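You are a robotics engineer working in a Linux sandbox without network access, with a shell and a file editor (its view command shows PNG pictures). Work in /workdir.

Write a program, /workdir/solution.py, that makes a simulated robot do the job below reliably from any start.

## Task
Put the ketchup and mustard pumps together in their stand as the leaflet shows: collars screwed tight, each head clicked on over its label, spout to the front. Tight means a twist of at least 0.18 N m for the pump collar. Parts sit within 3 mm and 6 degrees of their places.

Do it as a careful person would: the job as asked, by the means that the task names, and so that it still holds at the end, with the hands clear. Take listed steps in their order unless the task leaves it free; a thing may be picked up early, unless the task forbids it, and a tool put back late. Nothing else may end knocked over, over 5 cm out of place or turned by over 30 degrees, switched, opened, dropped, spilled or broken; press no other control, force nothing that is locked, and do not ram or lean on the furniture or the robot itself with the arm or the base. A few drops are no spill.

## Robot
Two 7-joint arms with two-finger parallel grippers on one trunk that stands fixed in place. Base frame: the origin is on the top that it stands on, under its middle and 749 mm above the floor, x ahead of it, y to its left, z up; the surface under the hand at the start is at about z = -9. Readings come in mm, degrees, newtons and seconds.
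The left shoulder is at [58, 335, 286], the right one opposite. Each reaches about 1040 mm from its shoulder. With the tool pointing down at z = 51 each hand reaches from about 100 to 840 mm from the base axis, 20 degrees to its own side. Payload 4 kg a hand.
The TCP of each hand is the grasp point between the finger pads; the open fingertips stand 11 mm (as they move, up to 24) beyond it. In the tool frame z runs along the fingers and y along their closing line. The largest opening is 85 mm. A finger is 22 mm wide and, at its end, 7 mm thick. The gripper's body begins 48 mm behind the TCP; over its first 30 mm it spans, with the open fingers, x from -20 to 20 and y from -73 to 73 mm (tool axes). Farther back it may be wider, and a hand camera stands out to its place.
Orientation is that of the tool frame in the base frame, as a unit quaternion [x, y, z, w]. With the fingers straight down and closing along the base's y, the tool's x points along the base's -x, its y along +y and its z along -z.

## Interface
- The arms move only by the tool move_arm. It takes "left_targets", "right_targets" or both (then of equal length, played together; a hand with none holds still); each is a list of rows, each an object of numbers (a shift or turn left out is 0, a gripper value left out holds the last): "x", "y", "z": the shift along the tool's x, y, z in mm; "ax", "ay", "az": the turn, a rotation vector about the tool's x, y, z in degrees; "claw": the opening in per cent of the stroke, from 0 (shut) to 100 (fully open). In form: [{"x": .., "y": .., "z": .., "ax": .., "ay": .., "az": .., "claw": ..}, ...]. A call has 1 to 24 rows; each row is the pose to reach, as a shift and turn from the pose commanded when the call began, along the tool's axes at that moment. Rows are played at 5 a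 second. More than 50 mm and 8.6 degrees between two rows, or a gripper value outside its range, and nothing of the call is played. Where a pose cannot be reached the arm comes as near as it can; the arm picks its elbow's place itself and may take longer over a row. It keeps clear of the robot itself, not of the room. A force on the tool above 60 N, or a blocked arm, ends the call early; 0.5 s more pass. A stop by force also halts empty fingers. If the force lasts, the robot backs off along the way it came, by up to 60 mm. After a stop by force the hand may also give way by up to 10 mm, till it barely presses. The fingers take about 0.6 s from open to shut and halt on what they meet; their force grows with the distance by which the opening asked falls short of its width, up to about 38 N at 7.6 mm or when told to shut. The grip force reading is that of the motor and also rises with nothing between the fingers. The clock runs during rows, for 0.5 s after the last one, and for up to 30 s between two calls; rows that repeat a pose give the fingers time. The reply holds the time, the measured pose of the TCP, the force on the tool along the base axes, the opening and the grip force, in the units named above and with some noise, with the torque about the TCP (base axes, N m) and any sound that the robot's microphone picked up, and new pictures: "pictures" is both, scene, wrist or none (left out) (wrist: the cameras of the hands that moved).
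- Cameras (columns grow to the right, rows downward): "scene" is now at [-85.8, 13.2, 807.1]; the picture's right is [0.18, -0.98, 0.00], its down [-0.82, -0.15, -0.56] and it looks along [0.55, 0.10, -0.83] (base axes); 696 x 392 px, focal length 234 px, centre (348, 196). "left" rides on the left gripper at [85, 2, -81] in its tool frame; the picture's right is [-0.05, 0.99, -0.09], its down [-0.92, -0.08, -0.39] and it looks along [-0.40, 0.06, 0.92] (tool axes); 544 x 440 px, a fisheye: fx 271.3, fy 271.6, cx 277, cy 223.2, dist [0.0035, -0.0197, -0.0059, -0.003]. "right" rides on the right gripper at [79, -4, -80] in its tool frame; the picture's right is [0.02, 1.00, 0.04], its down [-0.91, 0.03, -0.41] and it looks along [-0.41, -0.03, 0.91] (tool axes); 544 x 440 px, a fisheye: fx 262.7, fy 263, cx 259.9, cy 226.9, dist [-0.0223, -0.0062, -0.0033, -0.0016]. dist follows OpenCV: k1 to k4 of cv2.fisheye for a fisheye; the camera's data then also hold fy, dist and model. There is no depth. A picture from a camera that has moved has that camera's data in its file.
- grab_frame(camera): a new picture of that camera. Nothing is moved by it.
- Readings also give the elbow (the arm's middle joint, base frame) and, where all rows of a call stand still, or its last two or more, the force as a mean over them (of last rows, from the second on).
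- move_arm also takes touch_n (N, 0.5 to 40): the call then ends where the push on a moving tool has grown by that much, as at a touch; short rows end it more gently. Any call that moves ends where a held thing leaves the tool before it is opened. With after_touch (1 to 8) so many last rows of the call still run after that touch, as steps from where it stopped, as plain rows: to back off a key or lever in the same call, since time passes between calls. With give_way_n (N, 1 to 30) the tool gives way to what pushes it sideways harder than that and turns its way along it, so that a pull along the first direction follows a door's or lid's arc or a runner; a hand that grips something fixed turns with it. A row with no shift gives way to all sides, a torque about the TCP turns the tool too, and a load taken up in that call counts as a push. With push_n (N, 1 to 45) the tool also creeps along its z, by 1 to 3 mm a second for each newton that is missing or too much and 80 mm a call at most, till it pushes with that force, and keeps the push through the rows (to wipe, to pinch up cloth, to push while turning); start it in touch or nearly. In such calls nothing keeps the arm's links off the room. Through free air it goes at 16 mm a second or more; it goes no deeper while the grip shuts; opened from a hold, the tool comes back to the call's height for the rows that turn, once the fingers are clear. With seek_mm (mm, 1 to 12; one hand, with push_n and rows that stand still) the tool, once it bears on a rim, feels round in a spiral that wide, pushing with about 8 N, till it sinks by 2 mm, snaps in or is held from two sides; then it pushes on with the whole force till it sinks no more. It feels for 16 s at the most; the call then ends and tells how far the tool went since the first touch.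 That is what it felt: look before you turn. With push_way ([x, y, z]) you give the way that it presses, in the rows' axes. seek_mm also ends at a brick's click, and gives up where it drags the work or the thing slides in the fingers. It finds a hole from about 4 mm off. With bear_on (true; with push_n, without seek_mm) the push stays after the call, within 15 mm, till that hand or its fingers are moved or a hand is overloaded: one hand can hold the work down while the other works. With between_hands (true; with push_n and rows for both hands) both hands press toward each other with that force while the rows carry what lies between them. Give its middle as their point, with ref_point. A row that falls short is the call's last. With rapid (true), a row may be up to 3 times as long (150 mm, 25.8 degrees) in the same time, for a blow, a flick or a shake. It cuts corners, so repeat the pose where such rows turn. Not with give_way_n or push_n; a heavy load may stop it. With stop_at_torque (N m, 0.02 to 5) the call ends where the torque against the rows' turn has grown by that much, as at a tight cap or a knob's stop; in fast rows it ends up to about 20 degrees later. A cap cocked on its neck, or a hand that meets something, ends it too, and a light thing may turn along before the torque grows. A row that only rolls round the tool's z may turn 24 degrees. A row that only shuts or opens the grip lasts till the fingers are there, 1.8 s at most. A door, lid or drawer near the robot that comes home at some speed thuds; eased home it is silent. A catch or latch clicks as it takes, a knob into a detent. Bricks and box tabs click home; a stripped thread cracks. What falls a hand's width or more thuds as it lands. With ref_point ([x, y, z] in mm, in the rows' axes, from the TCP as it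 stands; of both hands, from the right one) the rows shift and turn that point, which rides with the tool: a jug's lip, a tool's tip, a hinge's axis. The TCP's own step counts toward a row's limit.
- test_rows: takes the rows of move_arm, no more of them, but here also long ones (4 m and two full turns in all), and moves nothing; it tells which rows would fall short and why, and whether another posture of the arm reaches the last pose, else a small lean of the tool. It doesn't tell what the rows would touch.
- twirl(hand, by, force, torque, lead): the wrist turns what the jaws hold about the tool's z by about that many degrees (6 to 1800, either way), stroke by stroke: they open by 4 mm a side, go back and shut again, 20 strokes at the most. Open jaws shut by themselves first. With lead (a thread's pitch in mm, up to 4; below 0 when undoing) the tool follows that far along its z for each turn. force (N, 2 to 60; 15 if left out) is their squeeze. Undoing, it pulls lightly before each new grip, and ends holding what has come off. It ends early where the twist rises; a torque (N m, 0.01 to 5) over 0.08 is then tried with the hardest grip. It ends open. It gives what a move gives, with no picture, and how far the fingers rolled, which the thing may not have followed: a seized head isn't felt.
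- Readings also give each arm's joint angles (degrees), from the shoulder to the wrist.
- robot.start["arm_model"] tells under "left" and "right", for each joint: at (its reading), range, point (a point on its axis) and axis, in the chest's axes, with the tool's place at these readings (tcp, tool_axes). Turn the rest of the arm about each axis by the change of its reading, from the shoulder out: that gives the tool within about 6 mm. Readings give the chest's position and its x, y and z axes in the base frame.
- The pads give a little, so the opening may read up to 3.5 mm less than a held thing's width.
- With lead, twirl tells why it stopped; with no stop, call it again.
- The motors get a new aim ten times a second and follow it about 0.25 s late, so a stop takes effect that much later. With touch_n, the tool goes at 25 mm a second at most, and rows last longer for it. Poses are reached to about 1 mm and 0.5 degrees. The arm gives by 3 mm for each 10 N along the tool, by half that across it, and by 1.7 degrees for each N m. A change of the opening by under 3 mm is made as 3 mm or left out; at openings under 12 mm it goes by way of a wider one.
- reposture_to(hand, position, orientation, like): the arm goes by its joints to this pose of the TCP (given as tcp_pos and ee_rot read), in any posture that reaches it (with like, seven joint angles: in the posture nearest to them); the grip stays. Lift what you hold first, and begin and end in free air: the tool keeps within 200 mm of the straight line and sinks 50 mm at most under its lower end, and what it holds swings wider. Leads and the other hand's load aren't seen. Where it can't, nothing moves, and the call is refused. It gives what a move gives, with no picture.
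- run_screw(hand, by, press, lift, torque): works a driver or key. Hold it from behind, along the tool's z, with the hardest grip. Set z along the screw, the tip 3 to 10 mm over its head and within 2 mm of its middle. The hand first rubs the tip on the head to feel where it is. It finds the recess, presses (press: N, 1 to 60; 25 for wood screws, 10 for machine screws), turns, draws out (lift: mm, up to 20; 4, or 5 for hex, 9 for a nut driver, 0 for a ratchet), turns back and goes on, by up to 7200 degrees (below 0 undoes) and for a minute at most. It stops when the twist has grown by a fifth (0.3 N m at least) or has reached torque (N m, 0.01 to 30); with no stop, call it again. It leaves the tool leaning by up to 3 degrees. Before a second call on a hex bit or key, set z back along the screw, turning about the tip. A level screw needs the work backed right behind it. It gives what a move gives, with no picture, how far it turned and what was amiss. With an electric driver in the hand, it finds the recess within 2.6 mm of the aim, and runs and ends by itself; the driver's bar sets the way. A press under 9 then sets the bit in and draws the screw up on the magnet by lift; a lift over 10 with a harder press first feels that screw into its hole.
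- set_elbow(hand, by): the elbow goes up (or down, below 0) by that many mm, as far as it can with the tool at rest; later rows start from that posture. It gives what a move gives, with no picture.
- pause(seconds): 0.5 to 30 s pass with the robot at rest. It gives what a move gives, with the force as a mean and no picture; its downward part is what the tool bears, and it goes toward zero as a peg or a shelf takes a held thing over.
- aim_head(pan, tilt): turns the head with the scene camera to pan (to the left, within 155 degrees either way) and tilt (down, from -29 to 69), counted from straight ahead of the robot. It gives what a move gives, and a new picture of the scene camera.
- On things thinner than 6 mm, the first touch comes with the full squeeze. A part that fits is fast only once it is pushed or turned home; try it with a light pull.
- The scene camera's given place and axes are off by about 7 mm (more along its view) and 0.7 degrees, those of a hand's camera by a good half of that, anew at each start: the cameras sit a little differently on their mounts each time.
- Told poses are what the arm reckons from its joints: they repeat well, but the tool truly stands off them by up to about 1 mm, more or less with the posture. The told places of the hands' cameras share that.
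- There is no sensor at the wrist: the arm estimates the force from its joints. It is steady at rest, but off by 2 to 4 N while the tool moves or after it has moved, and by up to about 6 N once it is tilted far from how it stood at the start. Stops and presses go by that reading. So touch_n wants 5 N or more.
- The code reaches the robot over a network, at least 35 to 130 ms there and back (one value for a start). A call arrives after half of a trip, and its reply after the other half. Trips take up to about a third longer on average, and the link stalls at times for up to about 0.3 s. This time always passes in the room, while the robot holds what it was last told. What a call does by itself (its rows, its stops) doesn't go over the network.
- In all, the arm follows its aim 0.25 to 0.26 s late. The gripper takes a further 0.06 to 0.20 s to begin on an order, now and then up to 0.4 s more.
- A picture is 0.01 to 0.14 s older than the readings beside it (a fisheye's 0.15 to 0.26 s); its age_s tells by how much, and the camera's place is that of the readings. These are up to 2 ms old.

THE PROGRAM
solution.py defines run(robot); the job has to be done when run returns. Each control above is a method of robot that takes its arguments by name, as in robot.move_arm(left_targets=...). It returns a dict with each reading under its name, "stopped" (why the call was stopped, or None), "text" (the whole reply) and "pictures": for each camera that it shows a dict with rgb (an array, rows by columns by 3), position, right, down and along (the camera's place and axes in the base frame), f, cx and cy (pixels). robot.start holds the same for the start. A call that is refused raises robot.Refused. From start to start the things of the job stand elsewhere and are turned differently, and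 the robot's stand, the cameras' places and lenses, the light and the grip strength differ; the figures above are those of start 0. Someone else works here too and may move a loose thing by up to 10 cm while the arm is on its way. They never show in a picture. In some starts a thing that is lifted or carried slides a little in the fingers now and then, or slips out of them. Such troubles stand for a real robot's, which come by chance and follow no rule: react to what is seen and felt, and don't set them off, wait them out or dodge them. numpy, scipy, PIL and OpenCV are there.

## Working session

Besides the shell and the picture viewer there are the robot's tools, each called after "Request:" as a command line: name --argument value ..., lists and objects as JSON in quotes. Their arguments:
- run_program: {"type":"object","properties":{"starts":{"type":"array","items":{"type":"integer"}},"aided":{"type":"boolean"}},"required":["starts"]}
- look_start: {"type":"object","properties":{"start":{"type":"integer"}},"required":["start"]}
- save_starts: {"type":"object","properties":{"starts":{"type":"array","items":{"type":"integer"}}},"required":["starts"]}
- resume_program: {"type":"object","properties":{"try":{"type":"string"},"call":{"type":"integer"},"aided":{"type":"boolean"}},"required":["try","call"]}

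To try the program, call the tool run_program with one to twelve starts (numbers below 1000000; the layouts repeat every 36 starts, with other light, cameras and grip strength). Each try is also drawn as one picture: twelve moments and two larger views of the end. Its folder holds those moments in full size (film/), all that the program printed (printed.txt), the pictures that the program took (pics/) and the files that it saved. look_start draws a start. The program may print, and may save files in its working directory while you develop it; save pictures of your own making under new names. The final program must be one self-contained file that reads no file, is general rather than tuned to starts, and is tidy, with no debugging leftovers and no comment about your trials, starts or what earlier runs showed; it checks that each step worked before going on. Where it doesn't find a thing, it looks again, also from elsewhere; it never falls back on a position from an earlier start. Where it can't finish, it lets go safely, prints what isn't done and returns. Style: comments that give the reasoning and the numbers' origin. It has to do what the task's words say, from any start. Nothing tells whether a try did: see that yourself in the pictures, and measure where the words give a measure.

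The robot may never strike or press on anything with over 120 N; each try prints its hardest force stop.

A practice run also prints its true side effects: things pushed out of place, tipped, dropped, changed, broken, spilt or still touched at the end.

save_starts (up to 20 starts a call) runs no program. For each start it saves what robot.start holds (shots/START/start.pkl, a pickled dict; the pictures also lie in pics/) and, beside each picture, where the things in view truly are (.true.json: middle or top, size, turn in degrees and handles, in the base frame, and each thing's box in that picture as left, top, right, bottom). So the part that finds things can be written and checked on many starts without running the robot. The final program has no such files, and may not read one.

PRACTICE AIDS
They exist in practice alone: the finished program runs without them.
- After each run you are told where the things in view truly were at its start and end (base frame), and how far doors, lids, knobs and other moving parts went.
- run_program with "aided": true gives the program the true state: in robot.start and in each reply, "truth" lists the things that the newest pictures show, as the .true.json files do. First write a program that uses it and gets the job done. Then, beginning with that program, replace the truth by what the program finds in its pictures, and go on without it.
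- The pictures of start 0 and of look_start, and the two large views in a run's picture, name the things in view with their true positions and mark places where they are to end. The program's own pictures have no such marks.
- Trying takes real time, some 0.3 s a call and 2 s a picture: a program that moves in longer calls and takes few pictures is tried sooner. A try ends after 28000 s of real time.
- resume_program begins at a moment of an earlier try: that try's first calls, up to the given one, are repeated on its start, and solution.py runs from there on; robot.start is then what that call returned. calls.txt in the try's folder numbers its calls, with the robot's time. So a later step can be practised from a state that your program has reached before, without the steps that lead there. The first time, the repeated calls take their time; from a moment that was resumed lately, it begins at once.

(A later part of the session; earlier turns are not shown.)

```bash
cd /workdir && wc -l src/*.py && cat src/70_job.py
```

```text
   122 src/00_head.py
    41 src/05_hand.py
    96 src/10_view.py
    99 src/15_calib.py
    89 src/20_shapes.py
   161 src/25_things.py
   106 src/30_fit.py
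    80 src/35_find.py
   247 src/40_scene.py
   207 src/50_arm.py
   249 src/60_plan.py
   495 src/70_job.py
  1992 total
# ---------------------------------------------------------------- the job

# Where each hand looks from: azimuth (outward) and distance of the wrist from the shoulder, roll, lean. Every
# spot in reach is in several views, and the mixed rolls and leans lay open how the camera sits on the hand.
SURVEY = [(28, 470, 70, 8), (38, 540, 15, 0), (20, 600, 0, -5), (-2, 610, -10, -15), (-20, 610, 25, -12),
          (-38, 610, 0, -10), (-42, 470, -70, 8), (-52, 340, -90, 0), (-42, 290, -15, 0), (-12, 300, 0, 0),
          (5, 440, -85, 0), (-12, 560, 0, 15), (-18, 420, 85, 0)]

# Where to try next, along and across the hand, when a part meets a rim. The camera judges "along" less well.
PROBES = [(0, 0), (0, 0), (-1.6, 0), (1.6, 0), (0, 1.6), (0, -1.6), (-3.2, 0), (3.2, 0), (-4.8, 0), (4.8, 0)]

TWIST = 0.3             # N m; 0.18 is asked for, and the arm only estimates its torque
THREAD_PITCH = 2        # mm
THREAD_LENGTH = 6       # mm; a collar is tight after about three turns
SETBACKS_IN_A_ROW = 10  # then the step is given up


class Job:
    def __init__(self, robot):
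        self.scene = Scene()
        self.troubles = Trouble, robot.Refused, ValueError  # the last is numpy's, on pictures with nothing to go by
        left, right = self.arms = Arm(robot, "left"), Arm(robot, "right")
        self.planners = {left: Planner(self.scene, left, right), right: Planner(self.scene, right, left)}
        self.arm = left         # the arm at work; the other one rests
        self.plan = None        # what it is about
        self.held = None        # the part in its hand as last measured, in the tool's frame
        self.settled = None     # its pose there when it was gripped, or after its last slide
        self.failed = []        # grips that went wrong, as (arm, tool pose)
        self.screwed = collections.Counter()    # how far each collar has been turned
        self.clicked = {}       # whether each head has been heard to snap on
        self.fast = []          # collars that are tight and heads that are pressed home
        self.straight = []      # bays whose head has been seen to sit true

    @property
    def planner(self):
        return self.planners[self.arm]

    @property
    def in_hand(self):
        return [self.held.at(self.arm.tool @ self.held.pose)] if self.held else []

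    # Getting about

    def work_with(self, arm):
        if arm is not self.arm:
            self.arm.rest()
            self.arm = arm
        elif arm.twisted:
            arm.rise()

    def travel(self, goals, opening=None, margins=MARGINS):
        """Takes the hand to the first of some poses to which there is a way, and tells which that was.

        An empty hand gets its opening on the way.
        """
        for margin, goal in itertools.product(margins, goals):
            if legs := self.planner.way(self.arm.tool, goal, opening or self.arm.opening, self.held, margin):
                break
        else:
            raise Trouble(f"there is no clear way for the {self.arm.side} arm")
        for number, leg in enumerate(legs):
            if number == 1 or norm(leg[-1].pos - leg[0].pos) > 3:
                self.arm.follow(leg, 32 if self.held else 42, opening if number == 1 else None)
        return goal

    # Looking

    def survey(self, shift):
        views = []
        for arm in self.arms:
            self.work_with(arm)
            arm.rise()
            for azimuth, radius, roll, lean in SURVEY:
                wrist = arm.polar(arm.sign * (azimuth + shift), radius, 0, hand_down(arm.sign * roll, lean))
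                arm.follow(arm.arc(arm.tool, (wrist @ Pose(arm.hand * UP)).at_height(SAFE_HEIGHT)), opening=STROKE)
                views.append(arm.look())
        return views

    def get_to_know_the_table(self):
        """Finds out how the cameras sit and where all things are. What one survey misses, more are made for."""
        scene, views = self.scene, []
        for arm in self.arms:
            arm.rest()
        for shift, last_resort in ((0, False), (8, False), (-4, True)):
            views += self.survey(shift)
            matches = matched_rays(views)
            errors = calibrate(views, *matches)
            for arm in self.arms:
                own = [view for view in views if view.side == arm.side]
                arm.camera_error, arm.white = errors[arm.side], white_of(own)
                for view in own:
                    arm.corrected(view)
            if scene.stand or scene.find_stand(views):
                scene.find_leaflet(crossings(views, *matches))
                scene.find_parts(views, last_resort)
                if not any(map(scene.missing, PARTS)):
                    break
        if not scene.stand:
            raise Trouble("the stand with its labels is nowhere to be seen")
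        scene.find_trays(views)

    def look_round(self, spot):
        """Four views round a spot, to find out where the things near it are now."""
        arm = min(self.arms, key=lambda arm: norm((spot - arm.shoulder)[:2]) - 150 * (arm is self.arm))
        self.work_with(arm)
        arm.rise()
        out, views = (spot - arm.shoulder)[:2], []
        radius, azimuth = np.clip(norm(out), 400, 620), arm.sign * np.clip(arm.sign * heading(out), -42, 35)
        for farther, aside in ((-100, -90), (-100, 90), (50, 110), (50, -110)):
            pose = arm.polar(azimuth + np.degrees(aside / radius), radius + farther, SAFE_HEIGHT, hand_down(0))
            arm.follow(arm.arc(arm.tool, pose), opening=STROKE)
            views.append(arm.look())
        self.scene.take_stock(views)

    def measure(self, things, views, shift, angle):
        if not self.scene.track(things, views, shift, angle, self.in_hand):
            raise Trouble(f"the {things[0].kind.name} is not where it should be")

    def check_neighbours(self, part, views):
        """Someone may have moved what stood round the part, maybe into the hand's way."""
< truncated lines 195-301 >
...rt = (arm.press([16]) if kind in HEADS else arm.tool.pos[2]) - over(let_go).pos[2]
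            note("set in", kind.name, probe, "short %.1f let_go %.1f" % (short, let_go), bears)  # DEBUG
            if kind is PLUNGER and not bears and not arm.feel(over(-15), 1.5):
                self.scene.pumps[bay].pop()
                raise Trouble("the plunger finds no spring in the barrel")
            if short < step.slack:
                return seat
            arm.plumb(arm.tool.at_height(over(entry + 12).pos[2]))
            # What stood on a rim when it was gripped wedges the pads apart: by 1.2 mm at some 3 degrees.
            if probe != PROBES[0] and arm.opening > self.plan.grip.width + 1.2:
                raise Trouble(f"the {kind.name} sits askew in the fingers")
        raise Trouble(f"the {kind.name} stops {short:.0f} mm over its seat")

    def handiest(self, options):
        """Of some ways to put a part down, those from which it can be built in, or else best be turned further."""
        def effort(option):
            return option[0].pose.tilt / 5 + min((plan.cost for plan in self.shifts(option[:1])), default=np.inf)

        ready = itertools.islice((option for option in options if self.plans(option[:1])), 3)
        return list(ready) or sorted(options[:20], key=effort)

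    def put_aside(self):
        """Puts the held part down, if need be where it was taken from. Tells where."""
        _, _, as_taken, grip, _ = self.plan
        options = [*self.planner.put_downs(self.held, grip), (as_taken, as_taken.pose @ grip.tool)]
        overs = {tool.shifted(130 * UP): (part, tool) for part, tool in self.handiest(options) + options}
        for _ in range(3):
            part, tool = overs[self.travel(overs, margins=(*MARGINS, 0))]   # it may have stood that close to something
            note("PUT ASIDE", part.kind.name, part.middle, "tilt", round(part.pose.tilt), "lean", round(180 - tool.tilt))  # DEBUG
            if not self.arm.is_held_up(tool.shifted(12 * UP), 5):
                self.arm.feel(tool.shifted(-8 * UP), 1.5)
                break
            overs = {over: option for over, option in overs.items() if norm(option[1].pos - tool.pos) > 80}
        self.arm.release(grip.opening)
        return part.middle

    def let_go(self, grip):
        """Opens the hand and lifts it off. Gives two views of what it held."""
        arm, views = self.arm, []
        arm.set_opening(grip.opening)
        self.held, start = None, arm.tool
        for rise in (50, 110):
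            arm.plumb(start.shifted(rise * UP))
            views.append(arm.look())
        return views

    def build_in(self, plan):
        _, arm, part, grip, bay = self.plan = plan
        note("PLAN", part.kind.name, arm.side, bay and bay.name, "cost %.1f lean %.0f/%.0f width %.0f open %.0f" % (plan.cost, 180 - (part.pose @ grip.tool).tilt, 180 - grip.tool.tilt, grip.width, grip.opening))  # DEBUG
        self.work_with(arm)
        self.take(part, grip)
        if not bay:
            raise Trouble(f"the {part.kind.name} lay so that it has to be put down and gripped anew")
        arm.heard = ""
        part.pose = seat = self.set_in(part, bay)
        if part.kind in HEADS and "snap" not in arm.heard:
            arm.press([22, 27, 32, 37, 42])     # as hard as the pads hold: short of its catch, the spout may tip it off
        views = self.let_go(grip)
        if part.kind is not SPRING:     # which drops out of sight; the plunger will feel it
            self.measure([part], views, (1.2, 1.2, 2), 2)
            note("SEATED", part.kind.name, part.pose.pos - seat.pos, "angle %.1f" % part.pose.angle_to(seat))  # DEBUG
        if part.kind in HEADS:
            self.clicked[part.kind] = "snap" in arm.heard
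        elif part.pose.pos[2] < seat.pos[2] + SEATED:
            part.pose = part.pose.at_height(seat.pos[2])
        else:
            self.scene.loose.append(part)
            raise Trouble(f"the {part.kind.name} hangs over its seat")
        self.scene.pumps[bay].append(part)

    # Making fast

    def come_over(self, part, grip, yaws):
        """Brings the hand that reaches it best over a part in the stand. Gives the pose for the grip.

        yaws: how the grip may be turned round the part.
        """
        def cost(choice):
            arm, tool = choice
            room = self.planners[arm].room(tool.shifted(7 * UP), grip.opening, but=[part])
            return self.planners[arm].strain(tool) + squeeze_cost(room) - (arm is self.arm)

        tools = [Pose(part.pose.pos, about_z(part.pose.yaw + yaw)) @ grip.tool for yaw in yaws]
        arm, tool = min(itertools.product(self.arms, tools), key=cost)
        self.work_with(arm)
        self.travel([tool.shifted(70 * UP)], grip.opening)
        before = part.pose
        self.measure([part], [arm.look()], (1, 1, 0), 1)
        return Pose(tool.pos + part.pose.pos - before.pos, about_z(part.pose.yaw - before.yaw) @ tool.rot)

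    def screw_tight(self, collar):
        grip = grip_at_top(collar, (0, 0), collar.scale * STEP_OF[COLLAR].width, 0, 0, 5)
        tool = self.come_over(collar, grip, range(0, 360, 15))
        self.arm.plumb(tool.shifted(22 * UP))
        self.arm.feel(tool, 4)
        stopped, full_turns = None, 360 * THREAD_LENGTH / THREAD_PITCH
        for _ in range(3):
            if not stopped:
                reply = self.arm.twirl(by=720, force=20, torque=TWIST, lead=THREAD_PITCH)
                self.screwed[collar] += reply.get("fingers rolled", 0)
                stopped = reply["stopped"]
        note("rolled", self.screwed[collar], stopped)  # DEBUG
        tight = "torque asked" in (stopped or "")
        if tight and self.screwed[collar] < full_turns / 2:     # cocked on the thread: back off, to begin anew
            self.arm.twirl(by=-max(self.screwed.pop(collar), 90), force=40, lead=-THREAD_PITCH)
            tight, stopped = False, "it binds too early"
        views = self.let_go(grip)
        if not tight:
            raise Trouble(f"the collar isn't tight: {stopped or 'it keeps turning'}")
        collar.pose = collar.pose.shifted(-THREAD_LENGTH * collar.scale * UP)
        self.fast.append(collar)
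        # The last chance to see the plunger's tip well: a held head will hide it.
        pump = next(pump for pump in self.scene.pumps.values() if collar in pump)
        self.measure(pump, views, (1, 1, 0), 1)
        for part in pump[-2:]:
            self.scene.track([part], views, (0.7, 0.7, 0), 0, [], free=False)

    def press_home(self, head):
        """Presses on a head's top with the flat fingertips. That levels it, and unlike the pads they can't slide."""
        grip = Grip(head, Pose(head.scale * head.kind.height * UP, hand_down(0)), 12, 0)
        tool = self.come_over(head, grip, (0, 30, -30, 180, 150, -150))
        arm, home = self.arm, self.scene.seat(head.kind, head.kind).pos[2]
        arm.heard = ""
        arm.plumb(tool.shifted(15 * UP))
        arm.feel(tool.shifted(-10 * UP), 1.5)
        short = arm.press([20, 28] if self.clicked.get(head.kind) else [20, 28, 36, 45, 45]) - grip.tool.pos[2] - home
        self.clicked[head.kind] = self.clicked.get(head.kind) or "snap" in arm.heard
        note("press_home", "%.1f" % short, self.clicked[head.kind], arm.heard)  # DEBUG
        views = self.let_go(grip)
        # The catch takes with a jump of 5 mm, so a head that is low enough is on even if it went unheard.
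        if short > (SEATED if self.clicked[head.kind] else 2):
            raise Trouble(f"the {head.kind.name} stays {short:.0f} mm short of clicking on")
        head.pose = Pose(head.pose.pos, about_z(head.pose.yaw)).at_height(home)
        self.fast.append(head)
        self.measure([head], views, (1.2, 1.2, 0.5), 1.5)

    def set_straight(self, bay):
        """Brings a head over the middle of its bay, spout to the front.

        It turns freely with its plunger, and the pressing drags a pump to the end of its play, some 2 mm off.
        """
        scene, head = self.scene, self.scene.pumps[bay][-1]
        grip = grip_at_top(head, (0, 0), head.scale * STEP_OF[head.kind].width, 0, 0, 7)
        marks = np.array([(0, 0, 0), (38, 0, 0)])   # its axis and the middle of its length
        # share: of the 3 mm and 6 degrees allowed; the camera judges to about 0.5 mm.
        # beyond: the arm may end 1 mm short of so small a move, so later tries aim past the place.
        for share, beyond in ((0.5, 0), (0.55, 0.7), (0.6, 1), (0.6, 1.3), (0.7, 1.5), (0.85, 1.5)):
            tool = self.come_over(head, grip, (0, 180))
            self.measure([scene.stand], [self.arm.look()], (1.2, 1.2, 0), 0.7)
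            seat = scene.seat(head.kind, bay).at_height(head.pose.pos[2])
            off = norm(seat.outer(marks) - head.pose.outer(marks)).max()
            note("CENTRED" if off < 3 * share else "ASKEW", seat.inner(head.pose.outer(marks))[:, :2].round(1).tolist())  # DEBUG
            if off < 3 * share and head.pose.angle_to(seat) < 6 * share:
                self.straight.append(bay)
                return
            self.arm.plumb(tool.shifted(25 * UP))
            if not self.arm.is_held_up(tool, 4):
                self.arm.set_opening(0)
                goal = seat.shifted(beyond * unit(seat.pos - head.pose.pos))
                self.arm.feel(goal @ head.pose.inverse() @ tool, 0.7)   # by touch, so as not to drag the stand along
                self.arm.set_opening(grip.opening)
                head.pose = Pose(head.pose.pos, about_z(self.arm.tool.yaw - tool.yaw) @ head.pose.rot)
            self.arm.plumb(self.arm.tool.shifted(70 * UP))
        raise Trouble(f"the {head.kind.name} stays {off:.0f} mm off its place")

    # The whole

    def plans(self, parts):
        """The best plan for each of some parts and each bay that needs it next."""
        plans = []
        for part, (bay, kind) in itertools.product(parts, self.scene.next_kinds().items()):
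            best = None
            for arm in sorted(self.arms, key=lambda arm: norm(arm.shoulder - part.middle)) if part.kind is kind else []:
                best = self.planners[arm].best_plan(part, bay, self.failed, best.cost - 0.3 if best else 40) or best
            plans += [best] if best else []
        return plans

    def shifts(self, parts):
        """For parts that can't be built in as they lie: each arm's best plan to pick them up."""
        return [plan for part in parts for planner in self.planners.values()
                if (plan := planner.best_shift(part, self.failed, 60))]

    def choose(self):
        """The next move. With two bays open, the parts are shared out so that both moves are easy."""
        scene, kinds = self.scene, self.scene.next_kinds().values()
        on_stand = [part for part in scene.loose if scene.stand.is_under(part.middle)]    # in the way, so first
        parts = on_stand or [part for part in scene.loose if part.kind in kinds]
        plans = self.plans(parts) or self.shifts(parts)

        def cost_in_all(plan):
            rest = [other.cost for other in plans if other.part is not plan.part and other.bay is not plan.bay]
            return 1.1 * plan.cost + min(rest, default=50) + 0.4 * (plan.arm is not self.arm)

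        if not plans:
            raise Trouble(f"no {' or '.join({kind.name for kind in kinds})} is in sight and in reach")
        return min(plans, key=cost_in_all)

    def to_do(self):
        """What is left, in the leaflet's order: for each thing its wording and how it is done."""
        scene = self.scene
        if not scene.stand:
            return [("finding the stand, and all after it", self.get_to_know_the_table)]
        left = []
        for number, step in enumerate(STEPS):
            for bay, pump in sorted(scene.pumps.items(), key=lambda item: -len(item[1])):
                name = f"{bay.name.split()[0]} pump's {step.kinds[0].name.split()[-1]}"
                part = pump[number] if number < len(pump) else None
                if not part:
                    left.append((f"building in the {name}", lambda: self.build_in(self.choose())))
                elif part.kind is COLLAR and part not in self.fast:
                    left.append((f"screwing down the {name}", functools.partial(self.screw_tight, part)))
                elif part.kind in HEADS and part not in self.fast:
                    left.append((f"clicking on the {name}", functools.partial(self.press_home, part)))
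        return left + [(f"setting the {bay.name} straight", functools.partial(self.set_straight, bay))
                       for bay in scene.pumps if bay not in self.straight]

    def free_the_hand(self):
        """Gives the places where the part that was held may be now."""
        spots = [part.middle for part in self.in_hand]
        if self.held:
            self.arm.set_opening(0)
            if self.arm.opening > 0.5:
                spots.append(self.put_aside())
            elif self.held.kind is SPRING:  # lost right over a barrel, it is in there, or the plunger will tell
                for bay in self.scene.next_kinds():
                    if norm((spots[0] - (seat := self.scene.seat(SPRING, bay)).pos)[:2]) < 6:
                        self.scene.pumps[bay].append(self.held.at(seat))
            self.held = None
        return spots

    def recover(self, setbacks):
        """After a setback: finds out where things are now, near the hand at first, then all over the table."""
        for spot in self.free_the_hand()[::-1] or [self.arm.tool.pos]:
            self.look_round(spot)
        if any(map(self.scene.missing, PARTS)) or setbacks % 3 == 0:
            self.scene.take_stock(self.survey(3 * (setbacks % 4)), last_resort=setbacks % 3 == 0)

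    def leave_off(self):
        """Ends with empty hands at rest. A part that can't be put aside is lowered till it stands on something."""
        try:
            self.free_the_hand()
        except self.troubles:
            if self.arm.opening > 0.5:
                self.arm.is_held_up(self.arm.tool.at_height(self.scene.floor), 2)
                self.arm.release(self.plan.grip.opening)
        self.arm.rest()

    def do(self):
        setbacks = 0
        while self.to_do() and setbacks < SETBACKS_IN_A_ROW:
            try:
                if setbacks and self.scene.stand:
                    self.recover(setbacks)
                self.to_do()[0][1]()
                setbacks = 0
            except self.troubles as trouble:
                print(f"Setback: {trouble}.")
                note("SETBACK", trouble)  # DEBUG
                setbacks += 1
        try:
            self.leave_off()
        except self.troubles as trouble:
            print(f"The {self.arm.side} hand can't be put to rest: {trouble}.")
        left = [wording for wording, _ in self.to_do()]
        print(f"Not done: {'; '.join(left)}." if left else "Both pumps are put together.")


def run(robot):
    Job(robot).do()
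```

```bash
cd /workdir && sed -n 112,232p src/70_job.py
```

```text
            views.append(arm.look())
        self.scene.take_stock(views)

    def measure(self, things, views, shift, angle):
        if not self.scene.track(things, views, shift, angle, self.in_hand):
            raise Trouble(f"the {things[0].kind.name} is not where it should be")

    def check_neighbours(self, part, views):
        """Someone may have moved what stood round the part, maybe into the hand's way."""
        for other in self.scene.loose:
            if other is not part and norm(other.middle - part.middle) < 190:
                note("neighbour", other.kind.name, round(s, 2)) if (s := self.scene.support(other, views)) < .6 else None  # DEBUG
                if self.scene.support(other, views) < GONE:
                    raise Trouble(f"a {other.kind.name} beside the {part.kind.name} has moved")

    def check_opening(self):
        if abs(self.arm.opening - self.plan.grip.width) > 4.5:      # the pads give by up to 3.5 mm
            raise Trouble(f"the {self.held.kind.name} has slipped")

    def check_hold(self, view):
        """Sees how the part lies in the fingers. It may have slid down, or even swung between the pads;
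        each is believed only if it fits clearly better than the simpler account."""
        self.check_opening()
        part = self.held.at(view.tool @ self.settled)
        pads, turns = Pose(view.tool.outer(15 * UP), about_z(heading(view.tool.rot[:, 1]) - 90)), part.kind.symmetry > 0
        fits = [fit(part, [view], [], (along, 1, down), (0.3, swing, spin * turns), frame=pads)
                for along, down, swing, spin in ((0.6, 0.6, 0.6, 0.7), (0.6, 5, 0.6, 0.7), (3, 5, 6, 3))]
        account = np.argmax([support - doubt * CLEARLY_BETTER for (_, support), doubt in zip(fits, (0, 1, 2.5))])
        compare(f"held {account} {np.array([f[1] for f in fits]).round(2).tolist()} foot moved {view.tool.inner(fits[account][0].pose.pos) - self.settled.pos}", fits[account][0])  # DEBUG
        self.held = part.at(view.tool.inverse() @ fits[account][0].pose)
        if account:
            self.settled = self.held.pose

    def measure_seat(self, kind, bay, views):
        """Where a part belongs, going by what it sits on. Measured with the camera that also measures the
        part, so that the errors of that camera and its arm drop out."""
        scene, pump = self.scene, self.scene.pumps[bay]
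        self.measure([scene.stand, *scene.built], views, (1.2, 1.2, 0), 0.7)
        seat = scene.seat(kind, bay)
        if kind is JAR:
            return seat
        # A pump has a millimetre or two of play in its bay, and each of its parts a little more.
        base = next(part for part in pump if part.kind is STEP_OF[kind].base)
        scene.track(pump, views, (0.6, 0.6, 0), 0.8, self.in_hand, free=False)
        scene.track([base], views, (0.5, 0.5, 0), 0, self.in_hand, free=False)
        rot = about_z(wrap(base.pose.yaw - seat.yaw, 180) * (kind is LID)) @ seat.rot
        return Pose(base.outer(base.kind.height * UP), rot).at_height(seat.pos[2])

    # Handling one part

    def take(self, part, grip):
        """Comes down on a part, measuring it twice on the way, grips it and lifts it a little."""
        arm, views = self.arm, []

        def over(rise):
            return (part.pose @ grip.tool).shifted(rise * UP)

        self.failed.append((arm, over(0)))
        depth = part.skin[:, 2].max() - over(0).outer(hand_cloud(round(grip.width)))[:, 2].min()
        self.travel([over(max(depth + 100, self.scene.floor + 175 - over(0).pos[2]))], grip.opening)
        for rise in (depth + 16, depth + 6):
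            views.append(arm.look())
            self.measure([part], views[-1:], (2, 2, 0), 2)
            self.measure([part], views, (1, 1, 0.5), 1.2)
            self.check_neighbours(part, views[-1:])
            arm.plumb(over(rise))
        # A thin thing that lies flat needs the fingertips closer to the table than the camera can judge.
        thin = part.fallen and depth > np.ptp(part.skin[:, 2]) - 4
        if arm.is_held_up(over(-3 * thin), 1.5 if thin else 4):
            if arm.tool.pos[2] > over(2.5 + 2 * thin).pos[2]:
                raise Trouble(f"the fingers met something on their way to the {part.kind.name}")
            arm.plumb(arm.tool.shifted(UP))
        if thin:
            part.pose = part.pose.shifted((arm.tool.pos - over(0).pos) * UP)
        # The fingers centre the part between them; along and across the pads it stays where it stood.
        stray = arm.tool.inner(over(0).pos) * (1, 0, 1)
        arm.set_opening(0)
        if not max(grip.width - 4.5, 0.5) < arm.opening < grip.width + 4.5:
            arm.set_opening(grip.opening)
            raise Trouble(f"the fingers missed the {part.kind.name}")
        if self.plan.bay:   # a part that is only shifted may have to be put back, and then needs another grip
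            self.failed.pop()
        self.scene.loose.remove(part)
        self.settled = grip.tool.inverse().shifted(stray)
        self.held = part.at(self.settled)
        arm.plumb(arm.tool.shifted(FIRST_LIFT * UP), 12)    # gently out of a socket or off a peg

    def set_in(self, part, bay):
        """Lowers the held part into its seat, and tries beside it if it meets a rim. Gives the seat."""
        arm, kind, step = self.arm, part.kind, STEP_OF[part.kind]
        yaws = {over: yaw for _, yaw, over in self.planner.settings(part, self.plan.grip, bay)}
        turned = Pose(rot=about_z(yaws[self.travel(yaws)]))

        def aim(probe):
            view = arm.look()
            self.check_hold(view)
            return (self.measure_seat(kind, bay, [view]) @ turned).shifted(about_z(arm.tool.yaw) @ (*probe, 0))

        def over(rise):
            return seat.shifted(rise * UP) @ self.held.pose.inverse()

        seat, entry = aim((0, 0)), part.scale * (step.entry - step.home)
        arm.plumb(over(entry + 12))
        for probe in PROBES:
            seat = aim(probe)
            let_go = self.planner.let_go_height(part, self.held.pose.inverse(), self.plan.grip)
            arm.plumb(over(entry + 5))
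            # Short rows where it may meet something: a stop comes a good row late, at 3 N for each mm.
            for rise, row in ((entry - 5, 1.5), (step.slack + 3, 5), (-5, 1.5)):
                rise = max(rise, let_go) if let_go else rise
                bears = over(rise + 1).pos[2] < arm.tool.pos[2] and arm.is_held_up(over(rise), row)
                self.check_opening()
                if bears:
                    break
            # A head is a tight fit and may stick early; lifted then, it would take the whole pump along.
            short = (arm.press([16]) if kind in HEADS else arm.tool.pos[2]) - over(let_go).pos[2]
            note("set in", kind.name, probe, "short %.1f let_go %.1f" % (short, let_go), bears)  # DEBUG
            if kind is PLUNGER and not bears and not arm.feel(over(-15), 1.5):
                self.scene.pumps[bay].pop()
                raise Trouble("the plunger finds no spring in the barrel")
            if short < step.slack:
```

```bash
cd /workdir && cat src/50_arm.py && cat tools/final_off.py && cat dev/log.py
```

```text
# ---------------------------------------------------------------- arms

SPAN = (256, 729)   # shoulder to wrist: the elbow's stops allow 243 to 735
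JOINT_LIMITS = np.array([170, 120, 170, 145, 165, 112, 165])    # the told ranges, less a reserve
SAFE_HEIGHT = 315   # TCP height at which an empty hand clears all on the table; the leaflet is tallest, 270
REST_AZIMUTH = 42   # outward, where a resting arm leaves the table to the other one


class Arm:
    """One arm with its hand and camera: its latest readings and its ways of moving."""

    def __init__(self, robot, side):
        self.robot, self.side = robot, side
        self.sign = 1 if side == "left" else -1
        model = robot.start["arm_model"][side]
        joints = np.array(model["point"])
        self.shoulder = joints[1] + robot.start["chest position"]
        self.upper, self.fore = norm(joints[3] - joints[1]), norm(joints[5] - joints[3])
        self.hand = norm(model["tcp"] - joints[5])
        self.resting_pose = self.polar(self.sign * REST_AZIMUTH, 420, 330, hand_down(0))
        self.camera_error, self.white = Pose(), None
        self.heard = ""     # the sounds during this arm's moves, until someone clears them
        self._read(robot.start)

    def _read(self, reply):
        side = self.side
        self.tool = Pose(reply[side + "_tcp_pos"], Rotation.from_quat(reply[side + "_ee_rot"]).as_matrix())
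        self.opening = reply[side + "_width"]
        self.joints = np.array(reply[side + "_joint angles"])
        self.heard += str(reply.get("heard") or "")
        return reply

    # Reckoning

    def wrist(self, pose):
        """The wrist's middle, seen from the shoulder."""
        return pose.pos - self.hand * pose.rot[:, 2] - self.shoulder

    def posture(self, pose):
        """The joint angles for a pose within the span, with the elbow straight above the line to the wrist."""
        wrist, a, b = self.wrist(pose), self.upper, self.fore
        span = np.clip(norm(wrist), a - b + 1, a + b - 1)
        elbow = 180 - np.degrees(np.arccos((a * a + b * b - span * span) / (2 * a * b)))
        lift = np.degrees(np.arccos(unit(wrist)[2]) - np.arccos((a * a + span * span - b * b) / (2 * a * span)))
        rest = (about_z(heading(wrist)) @ about_y(lift + elbow)).T @ pose.rot
        twist, roll = heading(rest[:, 2]), heading([rest[2, 0], -rest[2, 1]])
        bend = np.degrees(np.arccos(np.clip(rest[2, 2], -1, 1)))
        return np.array([-self.sign * heading(wrist), lift, 0, elbow, self.sign * twist, bend, self.sign * roll])

    def links(self, pose):
        """Points along the middle of the arm, from behind the hand to near the shoulder."""
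        wrist = self.wrist(pose)
        elbow = about_z(heading(wrist)) @ about_y(self.posture(pose)[1]) @ UP * self.upper
        return self.shoulder + spread_along([wrist + 130 * pose.rot[:, 2], wrist, elbow, elbow / 3], 30)[0]

    def reaches(self, path):
        """Whether all poses of a path are in reach, with no joint at its stop or flipping over between two."""
        if not all(SPAN[0] <= norm(self.wrist(pose)) <= SPAN[1] for pose in path):
            return False
        postures = np.array([self.posture(pose) for pose in path])
        return (abs(postures) < JOINT_LIMITS).all() and (abs(np.diff(postures, axis=0)) < 60).all()

    def eased(self, pose):
        """The pose, tipped about the TCP just enough (30 degrees at most) to bring it into reach. For free air."""
        for _ in range(30):
            wrist = self.wrist(pose)
            excess = norm(wrist) - np.clip(norm(wrist), *SPAN) or max(self.posture(pose)[5] + 1 - JOINT_LIMITS[5], 0)
            if not excess:
                break
            pose = Pose(pose.pos, turn(np.sign(excess) * unit(np.cross(wrist, UP))) @ pose.rot)
        return pose

    def polar(self, azimuth, radius, z, rot):
        """A pose counted round the shoulder; rot is for an azimuth of 0."""
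        return Pose(self.shoulder * [1, 1, 0], about_z(azimuth)) @ Pose([radius, 0, z], rot)

    def arc(self, start, end):
        """A path that swings round the shoulder: it neither folds the arm up nor winds the wrist past its stop."""
        ends = []
        for pose in (start, end):
            out = (pose.pos - self.shoulder)[:2]
            ends.append([heading(out), norm(out), pose.pos[2], wrap(pose.yaw - heading(out)),
                         *turn_vector(hand_down(pose.yaw).T @ pose.rot)])
        count = 2 + int(max(norm(end.pos - start.pos) / 35, abs(ends[1][3] - ends[0][3]) / 15))
        return [self.eased(self.polar(azimuth, radius, z, hand_down(roll) @ turn(tip)))
                for azimuth, radius, z, roll, *tip in np.linspace(*ends, count)]

    # Moving

    def _rows(self, poses, opening=None):
        """The rows count from the measured pose, not the commanded one, which takes out any sag."""
        rows = []
        for pose in poses:
            step = self.tool.inverse() @ pose
            row = dict(zip(("x", "y", "z", "ax", "ay", "az"), np.r_[step.pos, turn_vector(step.rot)].round(3).tolist()))
            rows.append(row if opening is None else {**row, "claw": float(np.clip(100 * opening / STROKE, 0, 100))})
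        return {self.side + "_targets": rows}

    def play(self, poses, opening=None, **options):
        return self._read(self.robot.move_arm(**self._rows(poses, opening), **options))

    def follow(self, path, step=42, opening=None):
        """Go along a path through free air, at most step mm a row, starting and stopping softly."""
        path = [self.tool, *path]
        # The way is counted in rows. One may turn by 8.6 degrees, and a call has 24, two of them for the soft ends.
        run = np.cumsum([0] + [max(norm(b.pos - a.pos) / step, a.angle_to(b) / 7.8, 1e-6)
                               for a, b in zip(path, path[1:])])
        calls = int(np.ceil(run[-1] / 22))
        count = int(np.ceil(run[-1] / calls)) + 2
        speed = np.minimum(np.minimum(np.arange(1, count + 1), np.arange(count, 0, -1)), 3)
        for call in range(calls):
            shares = (call + np.cumsum(speed) / speed.sum()) / calls
            marks = np.interp(shares * run[-1], run, np.arange(len(path))) - 1e-9
            poses = [path[int(mark)].toward(path[int(mark) + 1], mark % 1) for mark in marks]
            if "fall short" in self.robot.test_rows(**self._rows(poses))["text"]:
                raise Trouble(f"the {self.side} arm can't go that way")
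            reply = self.play(poses, opening)
            if reply["stopped"] or norm(self.tool.pos - poses[-1].pos) > 15:
                raise Trouble(f"the {self.side} arm did not get through: {reply['stopped'] or 'it fell short'}")

    def plumb(self, goal, step=30):
        """Go up or down to a pose, on the upright line through it."""
        heights = np.linspace(self.tool.pos[2], goal.pos[2], 2 + int(abs(goal.pos[2] - self.tool.pos[2]) / 20))
        self.follow([self.eased(goal.at_height(z)) for z in heights], step)

    def feel(self, goal, step, force=8):
        """Go straight to a pose, step mm a row, unless something is touched first. Tells whether it was."""
        start = self.tool
        count = int(max(norm(goal.pos - start.pos) / step, start.angle_to(goal) / 4)) + 1
        for shares in np.array_split(np.arange(1, count + 1) / count, (count + 23) // 24):
            if self.play([start.toward(goal, share) for share in shares], touch_n=force)["stopped"]:
                return True
        return False

    def is_held_up(self, goal, step):
        """As feel; but the force reading wanders by some newtons, so a touch counts only when it comes twice."""
        return self.feel(goal, step) and self.feel(goal, 1.5)

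    def press(self, forces):
        """From touch, presses down, harder each time, till something snaps or slides. Gives the height reached.

        Under load the arm gives outward, by 3 mm at 45 N, so each push aims anew at where it began.
        """
        start, drifts = self.tool, []

        def push(force, aside=(0, 0, 0)):
            drifts.append(self.tool.pos - start.pos)
            self.play([start.shifted(aside).at_height(self.tool.pos[2])] * 8,
                      push_n=force, push_way=(-UP @ self.tool.rot).tolist())

        for force in forces:
            push(force)
            if "snap" in self.heard:
                push(force)     # the snap may have come in the last moment
                break
            if start.pos[2] - self.tool.pos[2] > 8:     # a catch takes within 6 mm
                break
        lowest = self.tool.pos[2]
        # A push stays after its call and would throw the next rows off. As it eases, the arm springs back inward.
        push(4, sum(drifts) + self.tool.pos - start.pos)
        return lowest

    def twirl(self, **options):
        return self._read(self.robot.twirl(hand=self.side, **options))

    def set_opening(self, opening):
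        self.play([self.tool] * 2, opening)

    def release(self, opening):
        """Fingers that lost their part on the way down stay shut: they may be inside it now, and would lift it."""
        if self.opening > 0.5:
            self.set_opening(opening)

    @property
    def twisted(self):
        """Rows near the arm's own foot turn its first and third joint against each other, and the elbow sinks aside."""
        return abs(self.joints[2]) > 45

    def rise(self):
        """Up to where an empty hand clears everything. From an awkward posture the arm goes on by its joints."""
        awkward = self.twisted or self.tool.lean > 35
        height = SAFE_HEIGHT + 50 * awkward     # on such a way the hand may sink by 50 mm
        if self.tool.pos[2] < height - 5:
            self.plumb(self.tool.at_height(height), 40)
        if awkward:
            out = (self.tool.pos - self.shoulder)[:2]
            goal = self.eased(self.polar(heading(out), min(norm(out), 600), self.tool.pos[2], hand_down(0)))
            try:
                self._read(self.robot.reposture_to(hand=self.side, position=goal.pos.tolist(),
                                                   orientation=Rotation.from_matrix(goal.rot).as_quat().tolist(),
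                                                   like=self.posture(goal).tolist()))
            except self.robot.Refused:
                self.follow(self.arc(self.tool, goal))

    def rest(self):
        if norm(self.tool.pos - self.resting_pose.pos) > 20 or self.tool.angle_to(self.resting_pose) > 20:
            self.rise()
            self.follow(self.arc(self.tool, self.resting_pose))

    def look(self):
        """A picture at rest: the row that stands still outlasts the picture's age."""
        picture = self.play([self.tool], pictures="wrist")["pictures"][self.side]
        return self.corrected(View(self.side, picture, self.tool, self.opening))

    def corrected(self, view):
        view.camera, view.white = view.told @ self.camera_error, self.white
        return view
# final_off.py RUNNO.. : last true place of each part in the stand's frame (forward, lateral, z/scale, tilt)
import sys,glob,pickle,numpy as np,collections
np.set_printoptions(precision=1,suppress=True,linewidth=200)
A=collections.defaultdict(list); V='-v' in sys.argv
for no in [a for a in sys.argv[1:] if a!='-v']:
  for d in sorted(glob.glob(f'/workdir/runs/{no}_*')):
    if 'put together' not in open(d+'/printed.txt').read(): continue
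    L=pickle.load(open(d+'/log.pkl','rb')); T=[(n,k) for n,_,_,r in L['calls'] if r.get('pictures') for k in r.get('truth') or [] if 'centre' in k]
    st=[k for n,k in T if 'stand' in k['name']]; s0,s=st[0],st[-1]
    sc=np.mean([max(k['size'])/196 for k in st[:1]]+[next(k['size'][2]/120 for n,k in T if 'barrel' in k['name'])])
    u=np.array([np.cos(np.radians(s['yaw'])),np.sin(np.radians(s['yaw']))]); f=np.array([u[1],-u[0]]); last={}
    for n,k in T:
        p=np.array(k['centre'],float)-s['centre']; nm=k['name'].split()[-1]
        if abs(p[:2]@f)<60 and 30<abs(p[:2]@u)<70:
            sg=np.sign(p[:2]@u); last[nm,sg]=[p[:2]@f-37.5*sc*(nm=='head'),p[:2]@u-sg*49.2*sc,(p[:2]@u)*sg-49.2*sc,p[2]/sc+29.5,k['tilt'],(k['yaw']-s['yaw']+90)%180-90]
    for (nm,sg),v in last.items(): A[nm].append(v)
    if V: print(d[-12:],'sc %.3f'%sc,'stand moved',np.subtract(s['centre'],s0['centre'])[:2],s['yaw']-s0['yaw'],'heads',[np.array(last['head',g])[[0,1,4,5]] for g in(-1,1)],next(k['size'] for n,k in T if 'head' in k['name']))
print('        forward lateral outward z tilt yaw')
for nm,v in A.items():
    v=np.array(v); r=np.hypot(v[:,0],v[:,1]); print('%-8s'%nm,len(v),'mean',v.mean(0),'sd',v.std(0),'r max %.1f, >3: %d'%(r.max(),(r>3).sum()))
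import pickle,time,traceback
np.set_printoptions(suppress=True,precision=1,linewidth=250)
_F=None; _S=dict(truth=[],n=0,calls=[],job=None,pic=0)
def note(*a):
    if _F: print('   ',' '.join(' '.join(map(str,a)).replace('array','').replace('np.float64','').split()),file=_F,flush=True)
def compare(label,th):
    c=th.outer([37.5*(th.kind in HEADS),0,th.kind.height/2]); key=th.kind.name.split()
    T=[t for t in _S['truth'] or [] if t['name'].endswith(key[-1]) and key[0] in t['name'] and 'centre' in t]; s=''
    if T:
        t=min(T,key=lambda t:norm(c-t['centre'])); s='err %s yaw %.1f tilt %.1f/%s'%(c-t['centre'],wrap(th.pose.yaw-t['yaw']+90,180)*(th.kind.symmetry>0),th.pose.tilt,t['tilt'])
    note(th.kind.name,label,s); _S.setdefault('fits',[]).append((_S['pic'],th.kind.name,label,th.pose.pos,th.pose.rot,th.scale))
class _Spy:
    def __init__(s,r): s._r=r; s.start=r.start; s.Refused=r.Refused
    def __getattr__(s,name):
        def f(**k):
            r=getattr(s._r,name)(**k); _S['n']+=1
            if name=='test_rows':
                if 'short' in r['text']: note(r['text'])
                return r
            side=k.get('hand') or ('left' if 'left_targets' in k else 'right')
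            if r.get('pictures'): _S['truth']=r.get('truth'); _S['pic']=_S['n']
            _S['calls'].append((_S['n'],name,k,{a:({c:{x:y for x,y in p.items() if x!='rgb'} for c,p in b.items()} if a=='pictures' else b) for a,b in r.items()}))
            ex={a:b for a,b in r.items() if b is not None and "joints allow" not in a and not a.startswith(('left_','right_','chest','head pan','text','truth','pictures')) and a!='t'}
            print(_S['n'],r['t'],side[0],name[:4],len(k.get(side+'_targets',[])),{a:b for a,b in k.items() if 'targets' not in a and a not in('hand','position','like','orientation','push_way')} or '',r[side+'_tcp_pos'],'w',r[side+'_width'],'F',r[side+'_ft_force'],str({a:str(b).replace("stopped in ","").replace("the force on the tool","F")[:70] for a,b in ex.items()}) if ex else '',file=_F,flush=True)
            return r
        return f
_run=run; _init=Job.__init__
def _keep(self,robot): _init(self,robot); _S['job']=self
Job.__init__=_keep
def run(robot):
    global _F
    _F=open('log.txt','w')
    try: _run(_Spy(robot))
    except Exception as e: traceback.print_exc(file=_F); print('EXC',repr(e)[:200])
    finally:
        j=_S.pop('job'); _S['arms']={a.side:(a.camera_error.pos,a.camera_error.rot,a.white) for a in j.arms}; _F.flush()
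        pickle.dump(_S,open('log.pkl','wb'))
```

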